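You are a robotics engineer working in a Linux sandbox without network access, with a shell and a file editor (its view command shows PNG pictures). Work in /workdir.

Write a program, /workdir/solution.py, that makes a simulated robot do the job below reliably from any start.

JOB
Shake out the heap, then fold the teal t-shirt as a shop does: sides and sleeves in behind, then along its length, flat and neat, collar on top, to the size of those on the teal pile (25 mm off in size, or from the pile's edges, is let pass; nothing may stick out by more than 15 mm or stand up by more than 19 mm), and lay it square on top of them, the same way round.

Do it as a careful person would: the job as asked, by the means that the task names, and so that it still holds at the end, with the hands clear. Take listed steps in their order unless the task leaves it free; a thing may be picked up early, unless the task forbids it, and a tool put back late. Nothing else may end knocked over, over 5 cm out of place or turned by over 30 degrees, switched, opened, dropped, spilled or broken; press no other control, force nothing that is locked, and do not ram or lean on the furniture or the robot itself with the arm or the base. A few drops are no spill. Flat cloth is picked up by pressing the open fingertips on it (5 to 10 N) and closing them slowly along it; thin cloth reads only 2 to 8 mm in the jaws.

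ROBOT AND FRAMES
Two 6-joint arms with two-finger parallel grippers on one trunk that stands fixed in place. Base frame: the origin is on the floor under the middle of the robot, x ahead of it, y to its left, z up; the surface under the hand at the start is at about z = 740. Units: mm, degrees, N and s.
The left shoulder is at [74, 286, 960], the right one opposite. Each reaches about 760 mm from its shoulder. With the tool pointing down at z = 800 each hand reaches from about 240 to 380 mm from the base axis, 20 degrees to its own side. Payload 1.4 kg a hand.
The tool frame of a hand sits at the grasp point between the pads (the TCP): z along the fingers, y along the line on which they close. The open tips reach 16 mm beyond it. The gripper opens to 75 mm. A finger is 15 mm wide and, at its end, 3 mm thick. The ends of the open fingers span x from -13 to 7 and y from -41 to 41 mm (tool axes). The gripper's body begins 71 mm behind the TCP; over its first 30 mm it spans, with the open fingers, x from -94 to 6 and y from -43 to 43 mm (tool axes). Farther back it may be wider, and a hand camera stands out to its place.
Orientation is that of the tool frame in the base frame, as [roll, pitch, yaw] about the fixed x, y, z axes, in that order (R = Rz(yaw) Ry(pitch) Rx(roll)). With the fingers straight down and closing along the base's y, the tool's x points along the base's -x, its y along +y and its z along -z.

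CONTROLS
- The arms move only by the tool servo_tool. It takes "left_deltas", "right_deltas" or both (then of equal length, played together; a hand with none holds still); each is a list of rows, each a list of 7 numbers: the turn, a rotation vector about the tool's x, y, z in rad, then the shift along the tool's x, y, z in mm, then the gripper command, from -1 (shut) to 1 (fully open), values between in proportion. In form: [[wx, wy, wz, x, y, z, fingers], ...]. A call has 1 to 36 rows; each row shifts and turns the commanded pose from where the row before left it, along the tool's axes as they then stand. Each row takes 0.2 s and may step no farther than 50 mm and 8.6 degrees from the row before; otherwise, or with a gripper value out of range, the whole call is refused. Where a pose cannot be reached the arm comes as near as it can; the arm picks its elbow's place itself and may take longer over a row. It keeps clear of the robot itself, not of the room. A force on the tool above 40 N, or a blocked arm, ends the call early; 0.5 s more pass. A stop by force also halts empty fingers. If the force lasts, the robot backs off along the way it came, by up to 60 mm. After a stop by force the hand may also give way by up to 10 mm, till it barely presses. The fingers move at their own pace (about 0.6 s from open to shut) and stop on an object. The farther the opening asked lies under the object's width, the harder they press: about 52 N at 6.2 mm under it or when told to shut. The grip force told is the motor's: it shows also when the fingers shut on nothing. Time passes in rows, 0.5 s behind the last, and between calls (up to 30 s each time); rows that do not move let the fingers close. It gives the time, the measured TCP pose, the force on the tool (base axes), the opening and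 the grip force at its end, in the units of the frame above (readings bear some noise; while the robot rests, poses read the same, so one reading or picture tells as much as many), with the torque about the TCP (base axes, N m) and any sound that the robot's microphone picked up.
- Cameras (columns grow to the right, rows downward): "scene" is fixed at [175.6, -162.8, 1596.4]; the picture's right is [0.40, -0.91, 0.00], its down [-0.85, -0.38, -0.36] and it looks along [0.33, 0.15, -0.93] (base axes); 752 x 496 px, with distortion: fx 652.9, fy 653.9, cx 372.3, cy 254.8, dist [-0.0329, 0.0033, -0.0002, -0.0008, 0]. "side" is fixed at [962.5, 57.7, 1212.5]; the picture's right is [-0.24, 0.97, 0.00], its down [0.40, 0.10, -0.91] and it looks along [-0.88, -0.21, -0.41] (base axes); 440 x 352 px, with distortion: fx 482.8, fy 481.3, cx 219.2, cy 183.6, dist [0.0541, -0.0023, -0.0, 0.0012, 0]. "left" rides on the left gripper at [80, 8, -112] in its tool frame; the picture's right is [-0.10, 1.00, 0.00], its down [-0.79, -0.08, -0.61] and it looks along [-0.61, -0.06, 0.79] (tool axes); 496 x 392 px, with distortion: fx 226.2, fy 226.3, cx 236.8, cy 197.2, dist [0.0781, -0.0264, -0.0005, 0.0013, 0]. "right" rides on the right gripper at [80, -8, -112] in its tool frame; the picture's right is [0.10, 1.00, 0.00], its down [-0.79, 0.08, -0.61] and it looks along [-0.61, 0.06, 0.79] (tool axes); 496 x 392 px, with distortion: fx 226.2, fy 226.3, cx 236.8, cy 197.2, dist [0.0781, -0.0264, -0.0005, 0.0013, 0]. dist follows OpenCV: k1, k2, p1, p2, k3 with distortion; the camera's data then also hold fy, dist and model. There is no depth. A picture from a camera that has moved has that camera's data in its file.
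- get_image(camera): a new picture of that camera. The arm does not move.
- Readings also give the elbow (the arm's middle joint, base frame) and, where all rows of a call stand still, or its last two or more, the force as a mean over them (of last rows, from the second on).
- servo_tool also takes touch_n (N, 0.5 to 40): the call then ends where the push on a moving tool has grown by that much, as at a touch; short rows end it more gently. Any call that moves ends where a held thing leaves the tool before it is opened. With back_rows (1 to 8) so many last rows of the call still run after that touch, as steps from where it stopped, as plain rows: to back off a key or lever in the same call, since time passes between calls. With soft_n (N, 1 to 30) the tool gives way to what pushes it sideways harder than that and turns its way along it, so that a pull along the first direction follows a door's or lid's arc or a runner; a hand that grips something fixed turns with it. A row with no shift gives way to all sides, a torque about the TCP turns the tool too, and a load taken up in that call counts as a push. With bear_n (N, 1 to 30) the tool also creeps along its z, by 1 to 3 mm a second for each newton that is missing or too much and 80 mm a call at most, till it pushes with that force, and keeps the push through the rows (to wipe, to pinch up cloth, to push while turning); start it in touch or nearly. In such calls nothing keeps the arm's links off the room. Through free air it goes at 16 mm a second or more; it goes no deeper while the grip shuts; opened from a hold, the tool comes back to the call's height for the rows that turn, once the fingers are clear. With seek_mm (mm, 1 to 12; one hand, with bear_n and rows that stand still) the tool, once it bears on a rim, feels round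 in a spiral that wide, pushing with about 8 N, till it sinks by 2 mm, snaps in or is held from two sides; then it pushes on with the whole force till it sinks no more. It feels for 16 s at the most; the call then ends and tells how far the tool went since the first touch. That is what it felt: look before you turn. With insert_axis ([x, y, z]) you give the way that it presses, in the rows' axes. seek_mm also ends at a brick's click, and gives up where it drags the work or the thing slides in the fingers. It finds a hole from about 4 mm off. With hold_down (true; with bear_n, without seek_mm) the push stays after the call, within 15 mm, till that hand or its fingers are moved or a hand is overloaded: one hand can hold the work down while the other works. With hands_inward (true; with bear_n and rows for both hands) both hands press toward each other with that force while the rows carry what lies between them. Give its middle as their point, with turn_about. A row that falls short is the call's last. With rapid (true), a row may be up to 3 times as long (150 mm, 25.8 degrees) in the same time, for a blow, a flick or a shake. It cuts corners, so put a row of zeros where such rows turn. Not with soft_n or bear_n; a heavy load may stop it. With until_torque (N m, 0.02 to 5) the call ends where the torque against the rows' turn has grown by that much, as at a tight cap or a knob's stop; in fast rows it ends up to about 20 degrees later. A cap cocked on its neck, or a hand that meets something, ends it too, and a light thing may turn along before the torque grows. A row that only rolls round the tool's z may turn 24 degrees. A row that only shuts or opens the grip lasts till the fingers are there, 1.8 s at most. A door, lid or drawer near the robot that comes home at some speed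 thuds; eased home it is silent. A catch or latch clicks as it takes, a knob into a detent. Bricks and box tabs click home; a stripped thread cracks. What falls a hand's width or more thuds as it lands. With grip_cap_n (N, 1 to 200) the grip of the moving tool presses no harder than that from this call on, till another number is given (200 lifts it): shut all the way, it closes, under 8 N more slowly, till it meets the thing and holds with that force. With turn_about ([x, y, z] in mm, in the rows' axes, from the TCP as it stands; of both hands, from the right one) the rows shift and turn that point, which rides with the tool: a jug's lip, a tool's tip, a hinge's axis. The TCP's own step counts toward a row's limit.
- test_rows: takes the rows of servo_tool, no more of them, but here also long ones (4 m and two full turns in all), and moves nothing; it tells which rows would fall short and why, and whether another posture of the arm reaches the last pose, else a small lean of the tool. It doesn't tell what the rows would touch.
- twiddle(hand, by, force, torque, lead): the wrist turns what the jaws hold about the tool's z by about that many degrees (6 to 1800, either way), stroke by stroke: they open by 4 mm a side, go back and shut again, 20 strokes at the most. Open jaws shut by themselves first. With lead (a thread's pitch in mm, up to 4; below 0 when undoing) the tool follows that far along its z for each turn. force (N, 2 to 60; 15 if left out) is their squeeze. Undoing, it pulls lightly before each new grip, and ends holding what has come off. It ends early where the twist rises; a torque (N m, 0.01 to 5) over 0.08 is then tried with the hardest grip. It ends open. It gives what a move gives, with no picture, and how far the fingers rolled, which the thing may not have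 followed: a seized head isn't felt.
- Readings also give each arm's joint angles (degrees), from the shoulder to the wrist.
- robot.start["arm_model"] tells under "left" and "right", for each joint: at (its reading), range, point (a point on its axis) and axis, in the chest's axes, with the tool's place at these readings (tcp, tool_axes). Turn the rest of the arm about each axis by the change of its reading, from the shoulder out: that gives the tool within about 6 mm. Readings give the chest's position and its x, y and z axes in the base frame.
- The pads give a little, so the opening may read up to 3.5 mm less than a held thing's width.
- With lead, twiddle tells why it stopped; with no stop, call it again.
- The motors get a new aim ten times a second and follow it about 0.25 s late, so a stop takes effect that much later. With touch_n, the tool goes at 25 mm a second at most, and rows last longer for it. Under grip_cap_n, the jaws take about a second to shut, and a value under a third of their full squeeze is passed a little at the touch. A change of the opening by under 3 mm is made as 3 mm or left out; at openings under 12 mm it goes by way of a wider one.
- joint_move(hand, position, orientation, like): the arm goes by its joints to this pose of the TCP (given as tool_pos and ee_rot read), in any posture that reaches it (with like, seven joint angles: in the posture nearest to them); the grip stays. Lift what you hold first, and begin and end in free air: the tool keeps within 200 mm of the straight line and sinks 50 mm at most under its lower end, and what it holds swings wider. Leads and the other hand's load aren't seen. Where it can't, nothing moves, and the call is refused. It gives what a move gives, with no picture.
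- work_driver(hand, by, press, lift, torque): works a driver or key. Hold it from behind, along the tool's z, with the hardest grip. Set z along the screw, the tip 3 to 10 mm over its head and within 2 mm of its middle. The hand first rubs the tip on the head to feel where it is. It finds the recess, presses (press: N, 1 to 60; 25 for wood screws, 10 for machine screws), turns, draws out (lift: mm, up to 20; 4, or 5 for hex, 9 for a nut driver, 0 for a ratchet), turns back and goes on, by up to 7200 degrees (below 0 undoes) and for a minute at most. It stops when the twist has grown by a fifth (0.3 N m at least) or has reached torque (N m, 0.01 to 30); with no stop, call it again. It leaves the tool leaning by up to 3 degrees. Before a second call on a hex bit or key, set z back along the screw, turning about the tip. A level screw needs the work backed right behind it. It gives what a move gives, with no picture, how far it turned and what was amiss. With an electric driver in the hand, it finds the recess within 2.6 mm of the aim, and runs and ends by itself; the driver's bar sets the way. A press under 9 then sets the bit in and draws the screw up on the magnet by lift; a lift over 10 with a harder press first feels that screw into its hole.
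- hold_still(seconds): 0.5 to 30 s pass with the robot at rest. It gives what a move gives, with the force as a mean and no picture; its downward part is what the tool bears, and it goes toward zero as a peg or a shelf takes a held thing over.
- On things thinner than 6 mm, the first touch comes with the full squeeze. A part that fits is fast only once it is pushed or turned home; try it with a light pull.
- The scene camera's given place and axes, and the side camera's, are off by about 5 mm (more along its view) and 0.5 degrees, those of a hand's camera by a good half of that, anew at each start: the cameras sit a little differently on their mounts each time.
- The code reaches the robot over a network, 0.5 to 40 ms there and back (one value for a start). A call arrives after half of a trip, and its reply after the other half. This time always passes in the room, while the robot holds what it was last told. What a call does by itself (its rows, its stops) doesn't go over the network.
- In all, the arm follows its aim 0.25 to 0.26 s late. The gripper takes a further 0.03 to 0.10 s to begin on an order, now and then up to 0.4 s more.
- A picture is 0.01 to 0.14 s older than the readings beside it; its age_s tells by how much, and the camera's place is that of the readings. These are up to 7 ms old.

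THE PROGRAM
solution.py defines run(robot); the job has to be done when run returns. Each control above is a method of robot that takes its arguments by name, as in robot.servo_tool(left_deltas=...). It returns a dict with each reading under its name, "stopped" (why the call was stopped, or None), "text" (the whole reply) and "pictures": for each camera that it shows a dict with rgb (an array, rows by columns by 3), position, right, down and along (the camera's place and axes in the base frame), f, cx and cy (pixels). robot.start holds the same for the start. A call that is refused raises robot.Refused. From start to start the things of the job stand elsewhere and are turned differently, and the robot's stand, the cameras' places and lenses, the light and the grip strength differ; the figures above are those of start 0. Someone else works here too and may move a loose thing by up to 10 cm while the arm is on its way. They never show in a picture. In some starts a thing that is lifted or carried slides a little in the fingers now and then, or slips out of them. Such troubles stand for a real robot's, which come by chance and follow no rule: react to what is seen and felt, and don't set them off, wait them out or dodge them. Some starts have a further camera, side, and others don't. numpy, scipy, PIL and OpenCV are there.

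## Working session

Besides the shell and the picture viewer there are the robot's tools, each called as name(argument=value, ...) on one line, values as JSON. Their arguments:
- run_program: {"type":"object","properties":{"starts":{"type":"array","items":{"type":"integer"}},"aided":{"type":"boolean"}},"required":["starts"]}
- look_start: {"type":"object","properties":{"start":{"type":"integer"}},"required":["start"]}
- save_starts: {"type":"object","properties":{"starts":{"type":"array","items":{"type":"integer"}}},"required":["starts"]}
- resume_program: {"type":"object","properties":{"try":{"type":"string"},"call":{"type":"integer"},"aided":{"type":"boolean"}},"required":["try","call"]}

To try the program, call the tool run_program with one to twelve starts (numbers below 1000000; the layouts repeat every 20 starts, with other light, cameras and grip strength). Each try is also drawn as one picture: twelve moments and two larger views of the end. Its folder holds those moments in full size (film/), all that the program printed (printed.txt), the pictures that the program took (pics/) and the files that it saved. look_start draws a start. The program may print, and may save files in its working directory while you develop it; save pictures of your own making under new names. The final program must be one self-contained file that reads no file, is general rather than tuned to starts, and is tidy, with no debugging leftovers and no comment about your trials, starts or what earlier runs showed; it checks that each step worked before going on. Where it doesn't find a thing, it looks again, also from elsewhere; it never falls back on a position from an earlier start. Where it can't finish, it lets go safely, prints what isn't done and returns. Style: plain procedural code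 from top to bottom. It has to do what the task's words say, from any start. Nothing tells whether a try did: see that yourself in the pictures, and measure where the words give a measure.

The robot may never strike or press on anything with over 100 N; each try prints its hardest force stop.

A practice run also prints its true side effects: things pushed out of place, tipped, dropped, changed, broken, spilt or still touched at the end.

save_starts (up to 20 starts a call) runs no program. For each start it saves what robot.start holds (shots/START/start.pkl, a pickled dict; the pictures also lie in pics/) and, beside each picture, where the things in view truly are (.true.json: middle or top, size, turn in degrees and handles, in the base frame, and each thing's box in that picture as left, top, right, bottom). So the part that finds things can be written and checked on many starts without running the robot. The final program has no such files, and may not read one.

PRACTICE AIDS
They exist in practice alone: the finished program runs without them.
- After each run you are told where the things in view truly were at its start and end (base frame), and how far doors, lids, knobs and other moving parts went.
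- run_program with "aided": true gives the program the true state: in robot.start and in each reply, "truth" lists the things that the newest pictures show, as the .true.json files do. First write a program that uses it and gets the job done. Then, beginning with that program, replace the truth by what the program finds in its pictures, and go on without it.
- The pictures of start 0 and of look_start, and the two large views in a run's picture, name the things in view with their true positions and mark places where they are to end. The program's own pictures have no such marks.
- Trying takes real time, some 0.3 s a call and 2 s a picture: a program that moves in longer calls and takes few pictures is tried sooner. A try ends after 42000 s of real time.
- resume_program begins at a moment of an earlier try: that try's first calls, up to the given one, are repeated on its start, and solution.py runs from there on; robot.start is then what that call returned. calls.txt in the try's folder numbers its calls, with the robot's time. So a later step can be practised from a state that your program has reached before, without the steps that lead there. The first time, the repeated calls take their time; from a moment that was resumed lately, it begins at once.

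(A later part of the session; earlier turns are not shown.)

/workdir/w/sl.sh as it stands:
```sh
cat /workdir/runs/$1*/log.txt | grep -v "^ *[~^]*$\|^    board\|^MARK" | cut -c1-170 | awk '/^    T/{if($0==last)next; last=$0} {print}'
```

```bash
cd /workdir; sh w/sl.sh 077_start130 | cut -c1-260; cat w/devrun.py; cat w/lk.py; ls runs/077_start130 | head -80
```

```text
#1 2r 1.4s 4R  |l 335,262,1107 e1,0,-4 F1,0,1 w0.0 |r 340,-298,1117 e3,2,6 F1,-1,1 w0.0
#3 3r 3.9s 9R  |l 469,169,1035 e-2,-0,2 F-3,-0,-1 w0.0 |r 349,-115,1102 e-2,-0,2 F-0,-1,1 w0.0
#6 5r 7.4s 15R  |l 372,88,1199 e2,-2,-6 F0,-0,-1 w0.0 |r 442,-520,1091 e-2,-0,3 F-4,1,-3 w0.0
#9 3r 9.6s 8R  |l 334,262,1111 e0,1,0 F1,-1,2 w0.0 |r 336,-302,1113 e-1,-2,1 F0,0,-0 w0.0
LOOK 9
    T [[517, 112, 744], [558, 12, 742], [403, 83, 752], [588, 97, 741]] neck [521, -93, 745] open 0.12 top 884.0
#10 2r 10.7s 3R  |l 302,301,940 e2,1,1 F0,-0,0 w0.0 |r 299,-302,944 e-1,-2,4 F0,-0,0 w0.0
#13 2r 12.3s 5R  |l 596,301,942 e-4,1,2 F-1,-0,0 w0.0 |r 596,-300,945 e-4,0,5 F-4,-2,-3 w0.0
#16 3r 13.9s 5R  |l 300,198,939 e-0,-3,-1 F2,1,1 w0.0 |r 300,-200,939 e-0,-0,-1 F2,-0,0 w0.0
#19 2r 16.1s 8R  |l 348,330,941 e-2,-0,1 F-1,0,-1 w0.0 |r 349,-329,940 e-1,1,-0 F-2,0,-1 w0.0
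#22 2r 17.5s 4R  |l 334,262,1109 e-0,1,-2 F-0,0,0 w0.0 |r 344,-300,1107 e7,-0,-5 F-0,0,-2 w0.0
CAL {'table': array([ 646.1, -223.7,    7.5]), 'board': array([ 502. , -397.4,   14.7])} {'left': array([ 0.3, -0.3, -0.4,  2.5, -1.2, -1.9,  0.5,  0.3,  0.9,  0. ,  0.2,
[445. 290.   0.]
room [ 459.2 -605.1    0. ] 613.6370272958119
board [ 502.  -397.4   14.7] goal [ 459.2 -605.1    0. ]
#23 13r 28.1s 6R  |r 534,-205,835 e4,1,12 F0,0,1 w0.0
#24 2r 29.0s 2  |r 534,-206,781 e3,0,10 F1,0,1 w0.0
#25 7r 33.2s 18  |r 533,-424,758 e3,10,4 F-6,3,-0 w0.0
#26 3r 34.7s 5  |r 526,-415,935 e-0,3,-8 F3,-1,1 w0.0
#27 2r 36.3s 5R  |r 338,-302,1118 e1,-2,7 F-0,-1,2 w0.0
#28 3r 38.7s 9R  |l 467,168,1035 e-4,-1,1 F-2,-1,-1 w0.0 |r 349,-116,1103 e-3,-1,3 F-0,-1,-1 w0.0
#31 4r 42.2s 15R  |l 371,86,1201 e1,-4,-4 F0,-1,-2 w0.0 |r 441,-519,1091 e-3,1,4 F-2,0,-2 w0.0
#34 2r 44.4s 8R  |l 335,261,1112 e1,-1,1 F1,-0,2 w0.0 |r 337,-302,1112 e-0,-2,0 F2,-0,2 w0.0
LOOK 34
#35 3r 47.0s 9R  |l 469,167,1036 e-2,-2,2 F-3,-0,-1 w0.0 |r 351,-116,1102 e-0,-1,2 F-0,0,0 w0.0
#38 5r 50.7s 15R  |l 372,89,1201 e2,-1,-4 F0,-1,1 w0.0 |r 444,-522,1092 e-1,-2,4 F-3,1,-3 w0.0
#41 3r 52.9s 8R  |l 336,262,1113 e2,0,2 F2,-1,2 w0.0 |r 339,-301,1111 e2,-1,0 F2,-1,3 w0.0
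LOOK 41
#43 3r 55.1s 8R  |r 402,55,830 e3,2,7 F1,0,1 w52.4
#44 8r 56.0s 2  |r 403,57,778 e3,4,8 F1,-0,1 w52.4
#45 21r 57.2s 3  |r 403,56,758 e11,11,22 F0,2,9 w52.4
#46 126r 62.7s 1  |r 412,57,758 e20,12,23 F1,0,7 w4.2
    T [[518, 112, 744], [558, 11, 742], [419, 79, 759], [588, 97, 741]] neck [521, -93, 745] open 0.12 top 884.0
#47 13r 63.6s 2  |l 336,262,1113 e2,0,2 F1,0,2 w0.0
#48 48r 67.0s 14R  |r 379,-105,1506 e7,4,-9 F0,1,2 w4.0
    T [[445, -91, 758], [319, -117, 987], [370, -104, 1534], [306, -159, 848]] neck [374, -21, 1176] open 0.08 top 1552.0
#49 23r 69.1s 8R  |r 386,-103,1504 e14,6,-12 F0,-0,-2 w4.0
    T [[444, -96, 752], [457, -34, 982], [377, -101, 1533], [331, -106, 836]] neck [429, -61, 1170] open 0.06 top 1548.0
#50 38r 72.1s 12  |r 419,-446,1216 e0,0,-3 F1,-0,2 w4.0
    T [[447, -169, 742], [511, -395, 742], [428, -450, 1235], [334, -302, 749]] neck [464, -424, 871] open 0.15 top 1242.0
#51 20r 73.8s 6R  |l 147,-37,1021 e-4,0,2 F0,-0,0 w0.0
    T [[447, -169, 742], [511, -395, 742], [428, -450, 1235], [334, -302, 749]] neck [466, -417, 869] open 0.15 top 1242.0
#53 16r 75.3s 4R  |l 333,-48,1024 e-1,1,4 F-2,4,-3 w0.0
    T [[447, -169, 742], [511, -395, 742], [428, -450, 1235], [334, -302, 749]] neck [465, -417, 869] open 0.15 top 1242.0
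PEEK 54
#55 19r 76.9s 5R  |l 436,-181,835 e1,-3,11 F2,-3,1 w52.2
#56 12r 77.8s 2  |l 438,-181,786 e4,-4,14 F0,-3,0 w52.2
    T [[446, -166, 742], [511, -395, 742], [428, -450, 1235], [334, -302, 749]] neck [465, -417, 869] open 0.15 top 1242.0
#57 16r 78.9s 3  |l 443,-189,769 e18,-23,38 F1,-2,6 w52.1
    T [[458, -175, 742], [511, -395, 742], [428, -450, 1235], [334, -302, 749]] neck [466, -417, 869] open 0.15 top 1243.0
#58 13r 79.7s 1  |l 443,-191,768 e21,-28,45 F0,-1,7 w52.1
#59 27r 81.4s 1  |l 444,-194,769 e21,-31,46 F0,-2,6 w2.9
#60 50r 85.0s 14R  |l 435,287,1301 e-2,-7,-3 F-1,-0,-3 w2.9 |r 438,-235,1282 e-0,1,-7 F-1,1,-2 w4.0
    T [[445, 299, 1279], [493, 160, 928], [449, -233, 1302], [404, 171, 787]] neck [387, -154, 948] open 0.17 top 1309.0
#61 13r 85.7s 1  |l 436,308,1301 e-2,-8,-3 F-1,-0,-1 w2.9 |r 439,-255,1283 e1,2,-6 F0,0,-1 w4.0
#62 9r 86.5s 1  |l 435,329,1300 e-2,-7,-4 F0,-1,0 w2.9 |r 437,-274,1285 e-1,3,-4 F0,1,1 w4.0
#63 10r 87.2s 1  |l 436,349,1301 e-2,-8,-3 F-2,-2,-5 w2.9 |r 437,-293,1285 e-0,3,-4 F2,0,3 w4.0
#64 10r 87.9s 1  |l 437,368,1301 e-0,-8,-3 F-2,-2,-6 w2.9 |r 437,-310,1285 e-1,5,-4 F-0,1,-2 w4.0
#65 10r 88.7s 1  |l 436,386,1301 e-1,-10,-3 F-2,-2,-5 w2.9 |r 436,-326,1288 e-2,7,-2 F-1,2,-6 w4.2
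#66 9r 89.4s 1  |l 439,398,1296 e3,-14,-7 F2,-1,5 w2.9 |r 435,-338,1288 e-3,11,-2 F-0,2,-2 w4.2
#67 11r 90.3s 1  |l 435,405,1299 e-1,-19,-4 F-0,-4,-4 w2.9 |r 435,-346,1289 e-3,14,-1 F-2,4,-5 w4.4
diagonal 748.0646889709234
#68 37r 93.3s 12R  |l 432,410,1293 e-5,-15,-9 F-2,-2,-4 w2.9 |r 434,-345,1282 e-4,15,-8 F-1,2,-3 w4.2
    T [[443, 420, 1272], [538, 122, 1036], [445, -346, 1301], [536, 135, 821]] neck [478, -200, 973] open 0.21 top 1308.0
lay 290 490 748.0646889709234
lay 725 75 748.0646889709234
#69 19r 94.9s 5  |l 275,407,1240 e1,-11,-2 F1,-2,1 w2.9 |r 278,-338,1234 e-2,10,2 F0,4,1 w4.2
    T [[287, 417, 1220], [299, 126, 959], [289, -342, 1249], [246, 136, 751]] neck [243, -202, 914] open 0.16 top 1256.0
#70 41r 97.7s 11R  |l 713,400,833 e-1,-11,4 F-7,-3,0 w2.9 |r 714,-343,825 e-2,12,4 F-8,3,1 w4.2
    T [[717, 410, 807], [568, 132, 741], [731, -336, 836], [292, 134, 741]] neck [419, -205, 742] open 0.68 top 843.0
#71 31r 99.1s 1  |r 714,-338,825 e-3,16,3 F-0,0,0 w41.0
#72 30r 100.5s 4  |r 717,-353,940 e2,1,-4 F6,0,2 w41.0
    T [[717, 414, 808], [566, 141, 741], [776, -292, 746], [292, 134, 741]] neck [422, -200, 742] open 0.71 top 835.0
#73 54r 103.0s 10R  |r 193,-105,1032 e4,3,3 F1,0,1 w0.0
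    T [[717, 415, 809], [566, 142, 741], [776, -292, 746], [292, 134, 741]] neck [422, -200, 742] open 0.71 top 835.0
#75 32r 104.4s 4R  |r 384,-105,1034 e0,-0,-3 F-2,-1,-2 w0.0
PEEK 76
sleeve [863.8 278.  -42.9] 0.5544554455445545
#77 23r 105.5s 1  |l 715,408,836 e1,-4,7 F-4,-1,1 w40.9
#78 15r 106.8s 4  |l 713,410,947 e1,-1,-6 F6,1,1 w40.9
#79 4r 109.0s 8R  |l 334,263,1113 e-1,2,2 F-1,1,-2 w40.9 |r 340,-299,1113 e3,1,2 F1,0,0 w0.0
neck [862.5 278.8 -42.5] 0.7608695652173914 [ 2.7 -1.5]
#80 4r 111.3s 8R  |l 307,-30,830 e0,-5,7 F0,-1,1 w50.7 |r 550,-280,827 e-1,-2,8 F-2,-0,1 w50.7
#81 2r 112.2s 2  |l 306,-30,778 e0,-5,7 F-0,-0,1 w50.7 |r 553,-279,775 e2,-2,8 F-0,0,0 w50.7
#82 19r 113.3s 3  |l 307,-27,760 e4,-9,20 F2,-4,8 w50.7 |r 553,-281,752 e11,-4,20 F1,0,6 w50.7
#83 15r 114.0s 1  |l 307,-27,760 e4,-10,22 F0,-3,9 w50.7 |r 553,-281,752 e13,-4,25 F1,2,8 w50.7
#84 130r 119.5s 1  |l 311,-20,760 e9,-4,22 F2,-1,9 w2.9 |r 556,-280,752 e16,-4,25 F-0,-0,6 w3.6
    T [[698, 440, 742], [562, 141, 741], [760, -309, 746], [290, 129, 741]] neck [439, -198, 753] open 0.71 top 768.0
#85 90r 123.0s 14R  |l 429,212,1433 e-2,-5,-7 F0,-1,3 w2.9 |r 448,-104,1414 e4,-0,-9 F-2,-2,-6 w3.6
    T [[501, 284, 839], [512, -92, 833], [470, -146, 1229], [441, 257, 1288]] neck [417, 10, 1371] open 0.1 top 1444.0
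#86 13r 123.7s 1  |l 436,233,1430 e4,-7,-11 F2,-2,2 w2.9 |r 451,-120,1414 e8,6,-9 F0,1,2 w3.6
#87 13r 124.4s 1  |l 438,246,1432 e6,-13,-9 F-1,-3,-2 w2.9 |r 450,-132,1411 e7,12,-11 F2,5,4 w3.6
#88 16r 125.2s 1  |l 438,254,1431 e6,-18,-10 F2,-4,4 w2.9 |r 450,-136,1409 e7,20,-13 F1,4,1 w3.6
shoulders 386.5916442444669
#89 45r 127.4s 8R  |l 441,254,1431 e9,-17,-10 F0,-2,-2 w2.9 |r 451,-137,1406 e9,19,-17 F2,4,-1 w3.6
    T [[468, 274, 831], [386, -73, 831], [568, -126, 1239], [450, 297, 1283]] neck [430, 15, 1405] open 0.13 top 1437.0
lay 290 660 386.5916442444669
lay 820 220 386.5916442444669
#91 37r 129.3s 5  |l 271,245,1408 e1,-10,-3 F-0,-3,3 w2.9 |r 288,-132,1391 e4,12,-3 F0,2,2 w3.6
    T [[306, 257, 808], [276, -135, 796], [339, -150, 1199], [289, 291, 1263]] neck [264, 12, 1384] open 0.11 top 1419.0
#92 54r 132.2s 11R  |l 801,243,976 e-1,-16,3 F-8,-1,-0 w2.7 |r 807,-136,952 e-6,13,-3 F-9,-1,1 w3.6
    T [[365, 302, 742], [344, -158, 742], [861, -132, 759], [787, 285, 825]] neck [783, 14, 948] open 0.62 top 980.0
#93 37r 133.9s 5  |l 760,97,849 e-0,0,7 F1,-0,-0 w2.7 |r 769,-244,875 e-2,3,-14 F6,1,-2 w3.6
    T [[395, 313, 745], [344, -158, 742], [867, -137, 741], [804, 175, 763]] neck [746, -117, 829] open 0.59 top 897.0
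#94 22r 134.8s 1  |l 760,97,849 e-0,0,7 F-1,0,-0 w41.6
#95 19r 135.9s 3  |l 763,97,948 e2,1,-4 F6,-3,-0 w41.6
    T [[399, 313, 746], [344, -158, 742], [867, -137, 741], [804, 168, 766]] neck [743, -127, 819] open 0.59 top 897.0
#97 40r 138.5s 10R  |l 134,-31,1020 e-2,-3,1 F0,-3,2 w0.0
#99 23r 139.8s 4R  |l 334,-39,1031 e0,1,4 F-2,4,-2 w0.0
PEEK 100
corner [ 356.5 -157.5] [353.9 -83.2] -133.29582212223346
#101 25r 141.3s 4R  |l 371,-96,833 e0,-5,9 F-0,-1,1 w50.5
#102 14r 142.2s 2  |l 372,-93,781 e1,-3,9 F1,-2,-0 w50.5
#103 20r 143.3s 3  |l 371,-92,764 e6,-10,27 F0,-2,10 w50.5
#104 13r 144.0s 1  |l 371,-92,764 e4,-7,21 F-2,1,6 w50.5
#105 86r 149.5s 1  |l 373,-91,764 e6,-6,20 F-3,3,6 w3.6
#106 39r 152.8s 12R  |l 435,246,1333 e-1,-6,-3 F-2,0,-5 w3.6 |r 441,-311,1316 e3,2,-7 F1,2,1 w3.6
    T [[480, 277, 941], [448, 249, 1249], [382, -233, 1133], [461, -260, 836]] neck [464, -363, 1201] open 0.1 top 1330.0
#107 7r 153.5s 1  |l 440,258,1327 e3,-15,-9 F-0,-2,-1 w3.6 |r 436,-324,1322 e-2,10,-1 F1,2,-0 w3.6
#108 6r 154.2s 1  |l 440,266,1328 e4,-20,-8 F0,-4,2 w3.6 |r 435,-329,1321 e-3,16,-2 F-0,5,-4 w3.6
side 597.2483493690587
#109 24r 156.4s 8R  |l 446,264,1321 e10,-21,-16 F0,-4,-3 w3.6 |r 436,-333,1314 e-2,13,-9 F-0,2,-1 w3.6
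    T [[426, 269, 938], [451, 264, 1234], [384, -245, 1139], [380, -243, 844]] neck [446, -379, 1190] open 0.12 top 1319.0
lay 290 540 597.2483493690587
lay 795 45 597.2483493690587
#111 16r 158.0s 5  |l 278,257,1295 e3,-14,-1 F0,-1,-0 w3.6 |r 280,-326,1287 e-1,6,2 F-0,2,1 w3.6
    T [[297, 272, 906], [292, 264, 1210], [206, -252, 1113], [289, -263, 798]] neck [284, -374, 1163] open 0.11 top 1294.0
#112 34r 161.1s 11R  |l 781,257,805 e2,-17,5 F0,-1,-1 w3.6 |r 785,-329,793 e-1,10,3 F0,1,0 w3.4
    T [[448, 278, 742], [743, 266, 749], [618, -255, 755], [386, -238, 741]] neck [701, -375, 742] open 0.72 top 798.0
#114 10r 162.1s 1  |l 782,269,804 e2,-6,4 F3,0,-0 w41.6 |r 785,-336,792 e-1,3,3 F-2,0,-0 w41.4
#115 12r 163.6s 4  |l 780,272,942 e1,-2,-12 F-2,-1,-1 w41.6 |r 785,-337,927 e-0,2,-17 F-2,1,-1 w41.4
#116 3r 166.4s 11R  |l 339,262,1115 e4,0,4 F2,-0,2 w41.6 |r 336,-300,1113 e-1,0,2 F0,0,-1 w41.4
    T [[448, 278, 742], [742, 266, 746], [615, -254, 753], [387, -238, 741]] neck [701, -373, 742] open 0.75 top 798.0
#117 2r 168.8s 9R  |l 466,167,1036 e-5,-2,3 F-5,-0,-2 w0.0 |r 354,-114,1104 e2,1,4 F1,0,1 w0.0
#120 3r 172.4s 15R  |l 371,85,1202 e1,-5,-3 F0,1,-1 w0.0 |r 444,-521,1091 e-1,-1,3 F-2,0,1 w0.0
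#123 2r 174.6s 8R  |l 336,260,1112 e2,-1,1 F2,-0,2 w0.0 |r 339,-300,1114 e2,0,2 F1,0,2 w0.0
LOOK 123
inspect [670.4 280.7   0.4] 1.0 [641.6 276.3   5.2] 0.8888888888888888
print 0.0
fold [(162.0, -100), (131.0, -500)] slack [-13.5 -10.4] [670.4 280.7   2.6]
#124 2r 177.2s 8R  |l 449,257,832 e7,-3,7 F-1,1,0 w41.4 |r 360,-228,826 e2,1,5 F0,0,0 w40.9
#125 2r 178.1s 2  |l 446,257,780 e5,-3,7 F-0,0,2 w41.4 |r 361,-228,775 e3,2,6 F0,0,1 w40.9
#126 8r 179.2s 3  |l 445,260,758 e12,-3,14 F0,-1,8 w41.4 |r 363,-229,754 e9,2,13 F-1,2,8 w40.9
#127 11r 180.1s 1  |l 454,260,759 e21,-3,15 F2,-2,6 w2.5 |r 370,-228,755 e16,3,13 F-0,0,7 w2.3
strip [692.  292.8  -1.8] [692.  292.8  -3.7]
#128 14r 181.0s 2  |l 456,268,769 e2,-4,5 F-1,-1,-1 w2.5 |r 357,-224,758 e4,-3,-1 F0,-0,-1 w2.3
    T [[454, 286, 750], [735, 268, 746], [607, -250, 753], [377, -237, 741]] neck [691, -370, 742] open 0.74 top 795.0
#129 47r 185.3s 18  |l 644,267,777 e-1,-2,7 F-6,-1,1 w2.3 |r 680,-248,781 e1,2,11 F2,-0,1 w2.3
    T [[640, 268, 752], [735, 268, 746], [606, -249, 753], [673, -235, 761]] neck [688, -370, 742] open 0.5 top 811.0
#130 17r 186.6s 1  |l 647,268,778 e1,-2,8 F-4,-1,2 w41.2 |r 680,-248,778 e1,1,8 F-2,-0,-0 w41.2
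#131 21r 189.3s 10R  |l 687,268,938 e0,-3,-11 F5,1,0 w41.2 |r 700,-251,936 e0,-1,-10 F-5,1,-1 w41.2
#132 2r 191.2s 7R  |l 336,261,1114 e1,-0,3 F2,1,3 w41.2 |r 337,-300,1116 e-0,0,4 F1,0,3 w41.2
    T [[664, 258, 758], [735, 268, 746], [606, -249, 753], [673, -230, 751]] neck [688, -370, 742] open 0.5 top 806.0
#133 2r 193.6s 9R  |l 468,169,1036 e-2,-0,2 F-5,-1,-2 w0.0 |r 353,-115,1104 e1,0,5 F-0,0,1 w0.0
#136 3r 197.4s 15R  |l 372,88,1205 e2,-2,-0 F1,-2,1 w0.0 |r 442,-523,1092 e-2,-3,5 F2,-1,2 w0.0
#139 2r 199.6s 8R  |l 336,260,1113 e1,-2,2 F2,-1,2 w0.0 |r 339,-302,1111 e2,-2,-0 F1,-0,3 w0.0
LOOK 139
widths [263.0, 260.0, 277.0]
swing [814.7 229.2 -49.3]
#140 2r 201.5s 6R  |r 579,-217,850 e3,1,12 F1,-1,1 w30.0
#141 1r 202.5s 2  |r 579,-218,798 e3,0,11 F-0,0,1 w30.0
#142 12r 203.6s 3  |r 583,-218,762 e7,-0,18 F-4,-1,5 w30.0
#143 57r 206.6s 12  |r 387,-28,763 e18,-1,17 F-1,-3,5 w30.0
#144 13r 207.3s 1  |r 376,-22,763 e25,4,17 F4,1,6 w30.0
#145 15r 208.2s 2  |r 377,-22,767 e1,-1,4 F-4,-2,0 w30.0
#146 13r 209.8s 5  |r 376,-25,938 e1,-3,-5 F-1,-1,-1 w30.0
#147 1r 211.3s 5R  |r 341,-302,1116 e4,-2,5 F2,0,1 w30.0
    T [[731, 269, 758], [794, 235, 746], [372, -62, 751], [435, -95, 751]] neck [349, -205, 742] open 0.5 top 807.0
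#148 2r 213.6s 9R  |l 468,169,1038 e-2,-0,4 F-2,0,-0 w0.0 |r 349,-115,1102 e-2,0,3 F0,-0,-1 w0.0
#151 4r 217.2s 15R  |l 371,86,1203 e1,-4,-2 F-0,2,-3 w0.0 |r 443,-521,1091 e-1,-1,4 F-4,1,-2 w0.0
#154 2r 219.4s 8R  |l 334,259,1113 e0,-3,2 F1,-0,2 w0.0 |r 338,-303,1113 e2,-3,2 F2,-0,3 w0.0
LOOK 154
end [792.3 275.1 -43.4] 0.7764705882352941
end [761.7 274.  -34.7] 0.6623376623376623
lane 129.5 {'left': -648.0, 'right': -638.5} [825.9 240.  -48.6] [772.5 265.4 -39.7] 260.5
#155 4r 221.9s 8R  |l 249,-99,834 e-3,-3,10 F0,-2,-0 w45.2 |r 442,-284,829 e5,-1,6 F-0,-1,1 w45.4
#156 4r 222.8s 2  |l 250,-95,781 e-2,1,8 F-2,3,1 w45.2 |r 441,-285,778 e4,-2,7 F0,-0,-0 w45.4
#157 12r 223.9s 3  |l 254,-101,766 e3,-9,25 F-1,-1,12 w45.2 |r 438,-284,756 e8,-2,14 F2,-1,9 w45.4
#158 7r 224.7s 1  |l 254,-101,766 e2,-7,21 F-1,0,8 w45.2 |r 438,-284,756 e7,-3,13 F2,-0,9 w45.4
#159 17r 226.2s 1  |l 261,-102,767 e9,-8,22 F0,-0,9 w0.0 |r 431,-287,756 e1,-5,13 F0,-1,4 w1.5
#160 18r 227.3s 1  |l 257,-106,767 e4,-12,21 F-0,0,6 w52.1
#161 17r 228.4s 3  |l 251,-90,773 e-2,4,-6 F0,-1,-2 w52.1
    T [[731, 269, 758], [794, 235, 746], [371, -63, 752], [433, -96, 751]] neck [345, -206, 742] open 0.5 top 807.0
#162 14r 229.5s 3  |l 258,-104,766 e7,-11,25 F-2,1,10 w52.1
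    T [[731, 269, 758], [794, 235, 746], [371, -63, 752], [433, -97, 751]] neck [346, -209, 742] open 0.5 top 808.0
#163 8r 230.2s 1  |l 257,-104,766 e4,-8,18 F-2,3,5 w52.1
#164 13r 231.3s 1  |l 261,-106,767 e8,-10,19 F-0,2,5 w2.1
#165 39r 234.3s 10R  |l 388,9,814 e-1,-3,5 F-3,3,-0 w1.9 |r 590,-156,810 e-2,-1,6 F-1,0,-1 w1.5
    T [[731, 269, 758], [794, 235, 746], [390, -63, 768], [445, -98, 754]] neck [510, -69, 790] open 0.4 top 819.0
#168 15r 235.3s 2  |l 396,1,775 e8,-11,19 F-1,0,5 w1.9 |r 597,-156,767 e4,-1,16 F-2,-1,3 w1.5
    T [[731, 269, 758], [794, 235, 746], [396, -64, 767], [450, -99, 755]] neck [510, -79, 777] open 0.4 top 804.0
#171 69r 239.2s 16R  |l 336,258,765 e10,-15,16 F-1,-3,7 w1.9 |r 313,-21,755 e6,-1,8 F-2,-2,2 w1.3
    T [[749, 155, 759], [764, 87, 746], [277, 203, 764], [284, 138, 754]] neck [322, 107, 775] open 0.4 top 796.0
#174 14r 240.2s 2  |l 337,255,770 e0,-4,5 F-0,-1,0 w1.9 |r 314,-21,758 e2,0,3 F1,2,-1 w1.3
    T [[750, 155, 759], [764, 87, 746], [276, 204, 764], [283, 139, 753]] neck [322, 107, 776] open 0.4 top 797.0
PEEK 175
stroke -435.0 [711.3 191.8 -39.7] [761.2  98.1 -94. ]
hem [769.9 142.1 -84.6] 0.6753246753246753 -87.16553191390587
#176 48r 243.9s 14  |l 633,269,811 e-3,-2,5 F-8,-1,0 w1.9 |r 645,-7,812 e-2,2,8 F-6,-2,0 w1.3
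    T [[750, 155, 759], [765, 87, 746], [553, 206, 771], [528, 147, 763]] neck [631, 113, 817] open 0.29 top 846.0
#179 18r 245.2s 4R  |l 639,267,769 e3,-3,18 F-8,-1,2 w1.9 |r 649,-6,759 e3,0,11 F-6,-2,1 w1.3
    T [[751, 154, 759], [766, 86, 746], [558, 206, 767], [533, 147, 762]] neck [653, 114, 780] open 0.29 top 795.0
#182 40r 247.5s 8  |l 444,264,764 e25,-5,15 F4,-1,5 w1.9 |r 452,-18,760 e17,7,11 F5,3,0 w1.3
    T [[586, 121, 759], [587, 45, 746], [386, 207, 767], [362, 148, 763]] neck [443, 112, 770] open 0.3 top 782.0
#185 17r 248.4s 2  |l 446,262,771 e1,-2,6 F-3,-0,1 w1.9 |r 454,-17,766 e2,1,6 F-2,-1,1 w1.3
    T [[586, 121, 759], [588, 45, 746], [386, 206, 767], [362, 148, 764]] neck [444, 112, 772] open 0.3 top 782.0
stroke -125.0 [571.9 133.5 -87.2]
#186 52r 252.0s 14  |l 633,268,783 e1,-2,7 F3,0,-0 w1.9 |r 642,-6,778 e-0,2,5 F0,-0,-1 w1.3
    T [[597, 122, 756], [598, 44, 746], [549, 206, 765], [526, 153, 764]] neck [621, 113, 781] open 0.27 top 806.0
#189 14r 253.2s 1  |l 632,268,784 e1,-2,8 F-0,0,2 w40.9 |r 644,-5,780 e2,2,7 F1,0,1 w41.2
#190 9r 254.7s 5  |l 630,272,951 e1,-1,0 F-1,-0,-0 w40.9 |r 640,-9,931 e-1,0,-15 F-4,-1,-2 w41.2
#191 3r 256.9s 8R  |l 338,260,1117 e4,-2,6 F2,0,2 w40.9 |r 340,-302,1115 e3,-2,4 F2,1,2 w41.2
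    T [[597, 122, 756], [598, 44, 746], [548, 207, 765], [526, 153, 764]] neck [670, 120, 742] open 0.3 top 781.0
#192 3r 258.7s 6R  |l 350,-74,905 e1,-6,2 F-3,2,-1 w0.0
#194 2r 259.8s 3R  |l 454,-72,909 e-0,-5,5 F1,-2,1 w0.0
#196 2r 261.0s 3R  |l 560,-67,910 e0,-3,6 F-0,1,0 w0.0
#198 2r 262.1s 3R  |l 568,75,911 e4,0,7 F5,-3,2 w0.0
#200 2r 263.3s 3R  |l 463,73,899 e3,-2,-4 F2,-2,1 w0.0
#202 2r 264.4s 3R  |l 353,74,899 e1,-1,-1 F3,-2,1 w0.0
#204 2r 266.0s 5R  |l 332,255,1118 e-2,-6,7 F1,0,2 w0.0
PEEK 204
#205 3r 268.3s 9R  |l 469,166,1039 e-2,-2,5 F-2,-1,-1 w0.0 |r 351,-115,1105 e-1,0,5 F-0,0,0 w0.0
#208 6r 271.9s 15R  |l 372,87,1203 e2,-3,-2 F0,0,-1 w0.0 |r 442,-520,1093 e-3,0,6 F-2,1,-1 w0.0
#211 3r 274.1s 8R  |l 335,259,1116 e1,-2,5 F2,-1,3 w0.0 |r 338,-303,1114 e1,-3,3 F2,-0,3 w0.0
LOOK 211
packet [326.  126.2  -0.3] (364.3627028694615, 282.5) [315.5 369.9] -3.8140748342903543
#212 3r 276.1s 6R  |l 503,118,857 e5,-3,16 F-2,1,0 w74.7
#213 2r 277.0s 2  |l 501,118,801 e4,-3,12 F1,0,1 w74.7
#214 13r 278.1s 3  |l 503,118,769 e6,-3,22 F-0,-1,7 w74.7
#215 28r 279.7s 5  |l 516,-4,771 e13,6,24 F-3,5,4 w74.9
#216 13r 280.4s 1  |l 511,-8,770 e21,8,24 F7,-3,6 w74.9
#217 15r 281.3s 2  |l 512,-6,774 e1,1,4 F0,1,0 w74.7
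#218 16r 282.8s 5  |l 506,-9,945 e-1,-1,-6 F4,-4,1 w74.7
#219 3r 284.8s 7R  |l 336,261,1116 e1,-1,5 F2,-1,2 w74.7
#220 3r 287.1s 9R  |l 468,166,1040 e-3,-2,6 F-1,-0,-0 w0.0 |r 352,-117,1105 e1,-2,5 F-1,-2,-2 w0.0
#223 5r 290.7s 15R  |l 371,87,1205 e2,-3,-0 F0,-0,-0 w0.0 |r 443,-521,1092 e-1,-1,5 F-2,-0,-2 w0.0
#226 2r 292.9s 8R  |l 335,259,1115 e1,-2,4 F2,-1,2 w0.0 |r 336,-301,1113 e-1,-1,2 F-1,-1,-1 w0.0
LOOK 226
    T [[609, 4, 756], [610, -71, 746], [559, 87, 764], [539, 33, 758]] neck [682, 0, 742] open 0.29 top 779.0
packet [337.9  11.5  -0.8] (365.76607854542743, 284.0) [311.1 370.8] -3.8140748342903543
#227 2r 294.9s 6R  |l 368,173,845 e4,0,6 F1,-0,1 w44.5 |r 368,-159,842 e2,-2,2 F1,-0,2 w45.4
#228 1r 295.8s 2  |l 367,173,794 e3,-0,6 F0,0,2 w44.5 |r 365,-158,789 e-1,-1,2 F-1,-0,2 w45.4
#229 2r 296.9s 3  |l 363,172,767 e-1,-1,16 F-3,5,8 w44.3 |r 367,-159,767 e1,-1,17 F-3,-6,9 w45.0
#230 10r 298.5s 5  |l 367,145,772 e1,0,6 F1,1,-0 w44.5 |r 370,-132,768 e2,-2,4 F2,-2,1 w45.4
#233 18r 299.9s 4  |l 369,116,774 e0,-1,7 F0,1,1 w44.5 |r 370,-104,767 e-1,-2,4 F0,-2,0 w45.4
#236 22r 301.2s 1  |l 369,116,772 e1,-1,6 F0,0,-1 w5.1 |r 370,-104,766 e-1,-2,3 F0,-0,0 w6.1
grips {'left': array([ 35.1, 111.1, 740.3]), 'right': array([  32.7, -113.9,  740.8])}
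#237 18r 302.2s 2  |l 368,127,765 e4,-3,9 F1,-1,2 w5.1 |r 368,-116,760 e4,2,8 F1,0,3 w6.1
    T [[607, 4, 756], [608, -72, 746], [557, 90, 764], [536, 35, 759]] neck [680, 0, 742] open 0.29 top 778.0
#240 56r 305.4s 12  |l 650,113,766 e1,-4,14 F-7,-1,3 w5.1 |r 654,-129,765 e1,3,10 F-8,1,3 w6.1
    T [[880, 3, 756], [884, -74, 746], [826, 86, 764], [809, 30, 758]] neck [951, 1, 742] open 0.29 top 779.0
#243 22r 306.7s 1  |l 652,113,768 e2,-4,15 F-2,-1,2 w30.0 |r 654,-128,766 e1,3,11 F-3,0,1 w30.0
#244 23r 308.5s 6  |l 640,184,799 e-2,-4,-6 F-2,-0,-1 w30.2 |r 646,-200,807 e2,0,-4 F4,-1,-2 w30.0
#247 2r 310.3s 6R  |l 415,202,1036 e3,-4,5 F2,0,1 w30.2 |r 413,-211,1042 e3,1,6 F1,1,1 w30.0
#250 2r 311.8s 4R  |l 336,260,1115 e2,-2,4 F-1,0,-1 w30.2 |r 337,-302,1115 e0,-2,4 F-1,0,-1 w30.0
    T [[874, 7, 756], [870, -70, 746], [829, 95, 764], [806, 41, 758]] neck [946, -2, 742] open 0.3 top 778.0
#251 2r 314.1s 9R  |l 469,166,1037 e-2,-3,3 F0,-1,1 w0.0 |r 352,-113,1103 e1,2,3 F0,1,2 w0.0
#254 4r 317.7s 15R  |l 371,87,1204 e1,-3,-1 F0,-1,2 w0.0 |r 442,-521,1092 e-3,-1,5 F-1,0,-2 w0.0
#257 3r 319.9s 8R  |l 335,261,1115 e1,-1,4 F2,-1,2 w0.0 |r 337,-302,1113 e0,-2,2 F2,-0,3 w0.0
LOOK 257
packet [604.   34.6  -5.4] (362.9193696625095, 273.5) [313.7 367.1] -3.052882514792428
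board [ 462.4 -587.     0. ] goal [388.   30.6  -0. ]
#258 3r 322.8s 9R  |r 473,-762,822 e-5,3,2 F-4,6,0 w0.0
#259 1r 323.7s 2  |r 477,-767,779 e-1,-2,12 F-0,-1,2 w0.0
#260 9r 328.7s 22R  |r 454,-504,757 e3,-14,3 F4,-4,0 w0.0
#261 3r 330.3s 5  |r 450,-504,934 e-2,2,-9 F-3,2,-2 w0.0
#262 2r 331.8s 5R  |r 339,-300,1114 e2,-0,3 F1,-1,1 w0.0
#263 3r 334.1s 9R  |l 468,165,1040 e-3,-4,6 F-2,-1,-1 w0.0 |r 351,-113,1104 e-0,2,5 F-0,0,0 w0.0
#266 4r 337.7s 15R  |l 372,87,1203 e2,-3,-2 F0,1,-0 w0.0 |r 440,-520,1094 e-4,-0,6 F-2,2,-2 w0.0
#269 2r 339.9s 8R  |l 336,259,1116 e1,-2,5 F1,-1,2 w0.0 |r 337,-302,1113 e0,-2,2 F1,-1,2 w0.0
LOOK 269
board [ 448.3 -343.4   -1.8] goal [388.   30.6  -0. ]
#270 2r 341.9s 6R  |r 477,-526,831 e1,-3,8 F1,-2,2 w0.0
#271 1r 342.8s 2  |r 478,-527,779 e1,-3,8 F1,-0,1 w0.0
#272 38r 347.6s 21  |r 437,-261,755 e2,-13,1 F1,-3,1 w0.0
#273 4r 349.2s 5  |r 436,-264,939 e1,0,-5 F-2,-0,-2 w0.0
#274 1r 350.3s 3R  |r 340,-298,1120 e4,2,9 F-1,2,1 w0.0
#275 2r 352.6s 9R  |l 469,166,1041 e-2,-3,8 F0,0,1 w0.0 |r 349,-116,1105 e-2,-1,5 F-1,-1,-1 w0.0
#278 4r 356.2s 15R  |l 371,86,1204 e1,-4,-1 F0,-1,-0 w0.0 |r 439,-522,1091 e-5,-2,4 F-0,0,-0 w0.0
#281 2r 358.4s 8R  |l 335,259,1116 e1,-2,5 F2,-0,3 w0.0 |r 338,-303,1114 e1,-3,3 F2,0,3 w0.0
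LOOK 281
    T [[874, 7, 756], [869, -70, 746], [830, 95, 764], [806, 41, 758]] neck [946, -2, 742] open 0.29 top 789.0
board [415.  -97.6  -3.4] goal [388.   30.6  -0. ]
#282 2r 360.2s 5R  |r 453,-285,830 e1,-4,6 F2,-0,0 w0.0
#283 1r 361.1s 2  |r 455,-285,778 e2,-4,6 F-1,-0,1 w0.0
#284 26r 364.3s 13  |r 433,-135,762 e3,-12,6 F-0,-3,1 w0.0
#285 2r 365.8s 5  |r 430,-141,942 e0,-2,-2 F-4,-1,-2 w0.0
#286 2r 367.2s 4R  |r 339,-300,1113 e2,0,2 F1,0,3 w0.0
#287 3r 369.6s 9R  |l 471,166,1040 e0,-3,6 F-0,-0,1 w0.0 |r 351,-115,1105 e-1,0,6 F0,0,1 w0.0
#290 4r 373.2s 15R  |l 371,85,1205 e1,-5,0 F-0,0,-2 w0.0 |r 440,-522,1094 e-4,-2,6 F0,1,-0 w0.0
#293 2r 375.6s 8R  |l 335,258,1115 e1,-4,4 F3,-0,2 w0.0 |r 339,-302,1116 e2,-2,5 F1,-0,1 w0.0
LOOK 293
    T [[874, 7, 756], [869, -70, 746], [830, 95, 764], [806, 41, 758]] neck [946, -2, 742] open 0.29 top 778.0
#294 3r 378.1s 9R  |l 470,166,1040 e-1,-3,7 F-4,-0,-2 w0.0 |r 351,-116,1105 e-0,-1,6 F-0,-0,0 w0.0
#297 4r 381.8s 15R  |l 370,87,1207 e-0,-3,2 F0,-0,-1 w0.0 |r 441,-520,1094 e-3,0,7 F-2,0,-1 w0.0
#300 3r 383.9s 8R  |l 334,257,1116 e0,-4,5 F3,-1,2 w0.0 |r 337,-303,1115 e0,-3,4 F-0,-0,-0 w0.0
LOOK 300
Traceback (most recent call last):
  File "solution.py", line 21, in run
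    return steps(*ALL)
  File "solution.py", line 15, in steps
    for f in fs: f(); mark(f.__name__)
  File "/workdir/w/parts/d_shirt.py", line 513, in stack
    packet, (_, width), skew = find_packet(pictures)
  File "/workdir/w/parts/d_shirt.py", line 443, in find_packet
    left, right = (edge_at(field, pose, (x + 35, 0), (x - 35, 0)) for x in (75, -75))
  File "/workdir/w/parts/d_shirt.py", line 443, in <genexpr>
    left, right = (edge_at(field, pose, (x + 35, 0), (x - 35, 0)) for x in (75, -75))
  File "/workdir/w/parts/d_shirt.py", line 83, in edge_at
    raise Trouble("an edge of the shirt is not where it should be")
a_motion.Trouble: an edge of the shirt is not where it should be
import sys,os,pickle,time,traceback,glob
sys.path.insert(0,'/workdir/w'); sys.path.insert(0,'/workdir/w/parts')
import numpy as np, devlog, importlib
import a_motion as c
np.set_printoptions(precision=1,suppress=True,linewidth=200,legacy='1.25')
MODS=[importlib.import_module(os.path.basename(f)[:-3]) for f in sorted(glob.glob('/workdir/w/parts/?_*.py'))]
def setall(name,v):
    for m in MODS:
        if hasattr(m,name): setattr(m,name,v)
from b_see import *
KEEP=('rgb','position','right','down','along','f','fy','cx','cy','dist','camera','joints')
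R=None
def begin(r,resume=None):
    global R
    MODS[2].devrun=MODS[3].devrun=sys.modules[__name__]; devlog.quiet(); R=devlog.Tap(r,c); setall('robot',R); readings.update(r.start)
    os.makedirs('st',exist_ok=True); R.hook=lambda:dump(f'st/{R.n}.pkl')
    look0=MODS[1].look
    def look(*a,**k):
        P=look0(*a,**k)
        pickle.dump(([{k:p[k] for k in KEEP} for p in P],dict(world),dict(errors),dict(R.truth)),open(f'look_{R.n:03d}.pkl','wb'))
        print('LOOK',R.n); R.T(); return P
    setall('look',look)
    peek0=MODS[2].peek
    def peek(*a,**k):
        P=peek0(*a,**k)
        pickle.dump(([{k:p[k] for k in KEEP} for p in P],dict(world),dict(errors),dict(R.truth)),open(f'look_{R.n:03d}.pkl','wb'))
        print('PEEK',R.n); R.T(); return P
    setall('peek',peek)
    cal0=MODS[1].calibrate
    def calibrate(high,low):
        pickle.dump(([{k:p[k] for k in KEEP} for p in high],[{k:p[k] for k in KEEP} for p in low],dict(R.truth)),open('cal.pkl','wb')); cal0(high,low)
        b=R.truth.get('shirt board'); print('CAL',world,errors,b and world['board']-[*b['centre'][:2],b['yaw']+90])
    setall('calibrate',calibrate)
    if resume:
        S=pickle.load(open(resume,'rb')); aim.update(S['aim']); world.update(S['world']); errors.update(S['errors']); holding.update(S['holding']); rolls.update(S.get('rolls',{})); R.n=S['n']; R.truth.update(S['truth']); readings.update(S['readings'])
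        return R
    for h in HANDS: aim[h]=[None,None,1.0]; adopt_measured(h)
    sweep({h:[joints_for(h,at_height(aim[h][0],max(aim[h][0][2],1000)),aim[h][1]),REST[h]] for h in HANDS},grip=-1)
    return R
def mark(tag):
    print('MARK',tag,R.n,time.strftime('%H:%M:%S')); R.T(); b=R.truth.get('shirt board')
    if b: print('    board',b['centre'],b['yaw']+90,world.get('board'))
    dump(f'st/{R.n}.pkl'); sys.stdout.flush()
def dump(f):
    pickle.dump(dict(aim=aim,world=world,errors=errors,holding=holding,rolls=rolls,n=R.n,truth=R.truth,readings={k:v for k,v in readings.items() if k not in('pictures','truth')}),open(f,'wb'))
def snap(cams=('side',)):
    for cam in cams:
        try: cv2.imwrite(f'snap_{R.n+1:03d}_{cam}.png',R.get_image(camera=cam)['pictures'][cam]['rgb'][...,::-1])
        except R.Refused: pass
def keep(P):
    pickle.dump(([{k:p[k] for k in KEEP} for p in P],dict(world),dict(errors),dict(R.truth)),open(f'look_{R.n:03d}.pkl','wb')); print('PEEK',R.n); R.T()
def scan(c,hand='left',base=740,xs=(-110,0,110),ys=(-70,70)):
    ch=MODS[2]; P=[]
    for i,y in enumerate(ys):
        for x in xs[::1-2*(i%2)]:
            j,cost=ch.options(hand,np.array([c[0]+x+30,c[1]+y,base+150.]),0,3,lean=-20)
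            sweep({hand:[j[np.unravel_index(cost.argmin(),cost.shape)]]},grip=-1,rest=1); P.append(take_picture(hand))
    ch.retire([hand]); keep(P)
def judge():
    t,p=R.truth.get('teal t-shirt'),R.truth.get('pile')
    pose=np.array([*p['centre'][:2],p['yaw']+90]); f=lambda q:np.r_[local(q[:2],pose),q[2]-787].round().astype(int).tolist()
    print('JUDGE corners',[f(q) for q in t['corners']],'neck',f(t['neck']),'middle',f(t['centre']),'top',t['top_z']-787,'own',[f(q) for q in t['own_corners']],'pile in board',local(pose[:2],world['board']),pose[2]-world['board'][2])
"""lk.py cols run_start:n ... : maps of looks"""
from vl import *
import os; os.system("rm -f /workdir/w/o.png")
args=sys.argv[1:]; S=1; box=(100,950,-600,600)
if args[0].startswith('-s'): S=int(args.pop(0)[2:])
if args[0].startswith('-b'): box=eval(args.pop(0)[2:])
cols=int(args.pop(0)); ims=[]
for a in args:
    r,ns=a.split(':'); r,s=r.split('_'); d=glob.glob(f'/workdir/runs/{int(r):03d}_start{s}')[0]
    fs=[f'{d}/look_{int(n):03d}.pkl' for n in ns.split(',')] if ns[0]!='>' else [f for f in sorted(glob.glob(d+'/look_*')) if int(f[-7:-4])>int(ns[1:])]
    for f in fs:
        P,t=load(f); m=colour(P,745,S,1.3); truthdots(m,t,S); m=crop(m,*box,S).copy(); cv2.putText(m,f'{r}_{s}:{f[-7:-4]}',(4,14),0,.5,(255,255,0)); ims.append(m)
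save('o.png',[ims[i:i+cols] for i in range(0,len(ims),cols)])
cal.pkl
calls.txt
film
film.png
log.txt
look_009.pkl
look_034.pkl
look_041.pkl
look_054.pkl
look_076.pkl
look_100.pkl
look_123.pkl
look_139.pkl
look_154.pkl
look_175.pkl
look_204.pkl
look_211.pkl
look_226.pkl
look_257.pkl
look_269.pkl
look_281.pkl
look_293.pkl
look_300.pkl
pics
printed.txt
snap_090_side.png
snap_096_side.png
snap_110_side.png
snap_113_side.png
snap_166_side.png
snap_167_scene.png
snap_169_side.png
snap_170_scene.png
snap_172_side.png
snap_173_scene.png
snap_177_side.png
snap_178_scene.png
snap_180_side.png
snap_181_scene.png
snap_183_side.png
snap_184_scene.png
snap_187_side.png
snap_188_scene.png
snap_231_side.png
snap_232_scene.png
snap_234_side.png
snap_235_scene.png
snap_238_side.png
snap_239_scene.png
snap_241_side.png
snap_242_scene.png
snap_245_side.png
snap_246_scene.png
snap_248_side.png
snap_249_scene.png
solution.py
st
```

```bash
cd /workdir; python3 w/lk.py -s1 -b150,1050,-500,400 4 '77_130:76,123,139,154,211,257,293,300'; cat runs/077_start130/pics/*.true.json 2>/dev/null | head -60; ls shots | head -3; ls shots/0 shots/0/pics
```

```text
0
1
10
shots/0:
pics
start.pkl

shots/0/pics:
000_left.json
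000_left.png
000_left.true.json
000_right.json
000_right.png
000_right.true.json
000_scene.json
000_scene.png
000_scene.true.json
000_side.json
000_side.png
000_side.true.json
```

View /workdir/w/o.png

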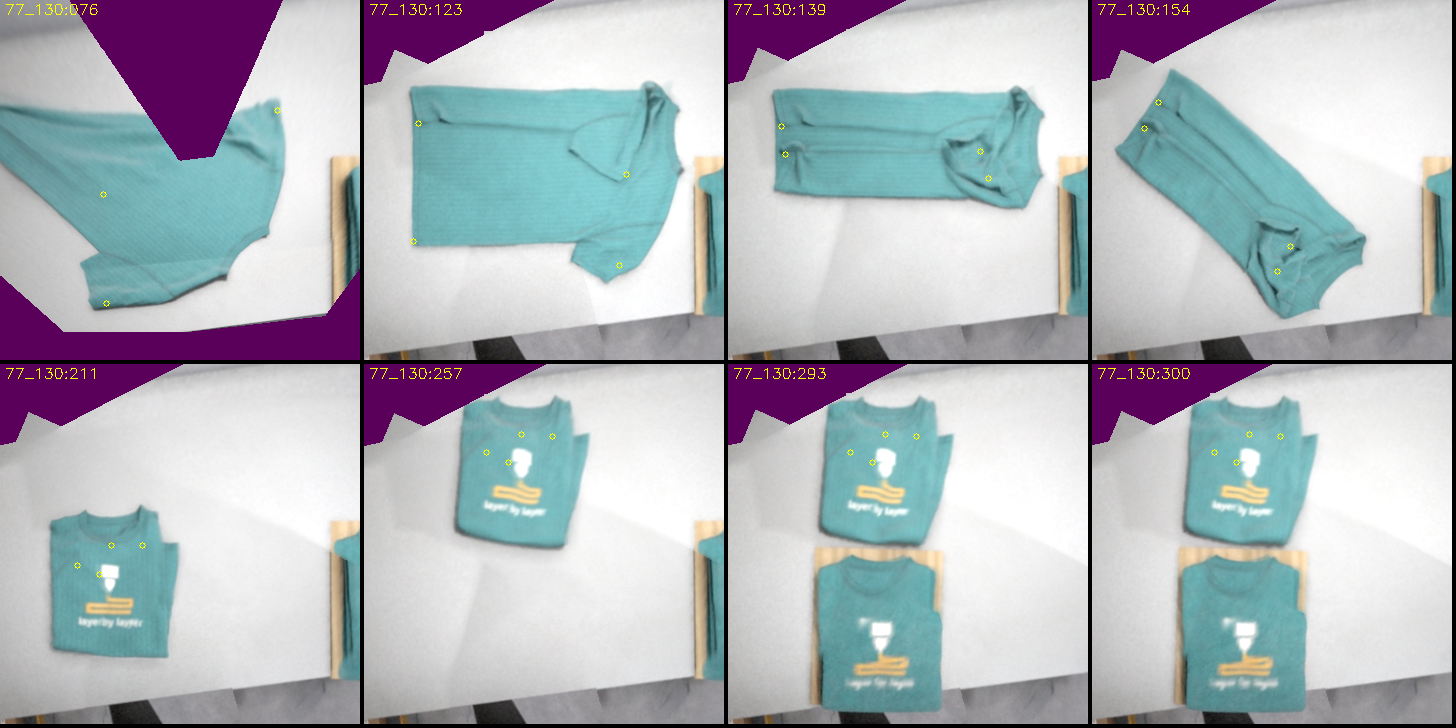

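```bash
cd /workdir; python3 w/sp.py 3 1.3 'runs/077_start130/snap_2[34]*side.png'; cat w/sp.py; cat w/ed.py; cat w/vl.py
```

```text
"""sp.py cols scale globs: full side snaps with the true corners"""
import sys,glob,cv2,json,re,numpy as np
cols,S=int(sys.argv[1]),float(sys.argv[2]); ims=[]
for f in sum([sorted(glob.glob('/workdir/runs/'+a)) for a in sys.argv[3:]],[]):
    d=f.rsplit('/',1)[0]; n=int(f.split('snap_')[1][:3]); cam=f.split('_')[-1][:-4]; J=json.load(open(sorted(glob.glob(d+f'/pics/*{cam}.json'))[0])); T=None
    for l in open(d+'/log.txt'):
        if l[0]=='#' and int(l.split()[0][1:])>n: break
        if l.startswith('    T'): T=np.array(re.findall(r'-?\d+',l)[:15],float).reshape(5,3)
    im=cv2.resize(cv2.imread(f),None,fx=S,fy=S,interpolation=cv2.INTER_CUBIC); im=(255*(im/255)**.6).astype(np.uint8)
    q=(T-J['position'])@np.array([J['right'],J['down'],J['along']]).T
    for u in (q[:,:2]/q[:,2:]*J['f']+(J['cx'],J['cy']))*S: cv2.circle(im,tuple(int(v) for v in u),4,(0,255,255))
    cv2.putText(im,d[-11:]+' %d'%n,(4,14),0,.5,(0,255,255)); ims.append(im)
ims+=[ims[0]*0]*(-len(ims)%cols)
cv2.imwrite('/workdir/w/o2.png',np.vstack([np.hstack(ims[i:i+cols]) for i in range(0,len(ims),cols)]))
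import re
def sub(f,a,b,n=1):
    s=open(f).read(); assert s.count(a)>=1,(f,a); open(f,'w').write(s.replace(a,b) if n==0 else s.replace(a,b,n))
def fn(f,name,text):
    s=open(f).read(); m=re.search(r'^def %s\(.*?(\n\n\n|\Z)'%name,s,flags=re.S|re.M); assert m,(f,name)
    open(f,'w').write(s[:m.start()]+(text.strip('\n')+('\n\n\n' if m.end()<len(s) else '\n') if text else '')+s[m.end():])
A,B,C,D=['/workdir/w/parts/'+n+'.py' for n in('a_motion','b_see','c_hands','d_shirt')]
import sys,pickle; sys.path.insert(0,'/workdir/w'); sys.path.insert(0,'/workdir/w/parts')
import numpy as np, cv2, glob, importlib, os
for f in sorted(glob.glob('/workdir/w/parts/?_*.py')): exec('from %s import *'%os.path.basename(f)[:-3])
np.set_printoptions(precision=1,suppress=True,linewidth=200,legacy='1.25')
def load(path):
    P,w,e,t=pickle.load(open(path,'rb')); world.update(w); errors.update(e)
    return [prepare(p,p['camera'],p['joints']) for p in P],t
def px(p,s=1): # map image: x up, y left
    c=(np.asarray(p,float)[...,:2]-MAP_ORIGIN)/CELL
    return np.stack([(MAP_XY.shape[1]-1-c[...,1])*s,(MAP_XY.shape[0]-1-c[...,0])*s],-1)
def img(field,s=1):
    f=np.asarray(field,np.float32)
    if f.ndim==2: f=np.dstack([f]*3)
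    bad=np.isnan(f).any(2); a=(np.nan_to_num(f).clip(0,1)*255).astype(np.uint8); a[bad]=(90,0,90)
    a=np.ascontiguousarray(a[::-1,::-1]); return cv2.resize(a,None,fx=s,fy=s,interpolation=cv2.INTER_CUBIC) if s!=1 else a
def colour(P,z=743,s=1,gain=1.5): return img(chart(P,'colour',z).clip(0,9)**0.7*gain*0.7,s)
def line(a,pts,c=(255,0,0),s=1,closed=False): cv2.polylines(a,[(px(pts,s)*8+(s-1)*4).round().astype(np.int32)],closed,c,1,cv2.LINE_AA,3)
def dot(a,p,c=(255,0,0),s=1,r=3): cv2.circle(a,tuple((px(p,s)+(s-1)/2).round().astype(int)),r,c,1)
def crop(a,x0,x1,y0,y1,s=1):
    (u0,v0),(u1,v1)=px([(x1,y1),(x0,y0)],s).astype(int); return a[max(v0,0):v1,max(u0,0):u1]
def truthdots(a,t,s=1):
    sh=t.get('teal t-shirt')
    if sh and 'own_corners' in sh:
        for p in sh['own_corners']: dot(a,p,(255,255,0),s)
def save(name,rows):
    if isinstance(rows,np.ndarray): rows=[[rows]]
    R=[np.hstack([np.pad(a,((0,max(b.shape[0] for b in r)-a.shape[0]),(0,4),(0,0))) for a in r]) for r in rows]
    W=max(r.shape[1] for r in R); A=np.vstack([np.pad(r,((0,4),(0,W-r.shape[1]),(0,0))) for r in R])
    cv2.imwrite('/workdir/w/'+name,A[...,::-1])Traceback (most recent call last):
  File "/workdir/w/sp.py", line 13, in <module>
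    ims+=[ims[0]*0]*(-len(ims)%cols)
          ~~~^^^
IndexError: list index out of range
```

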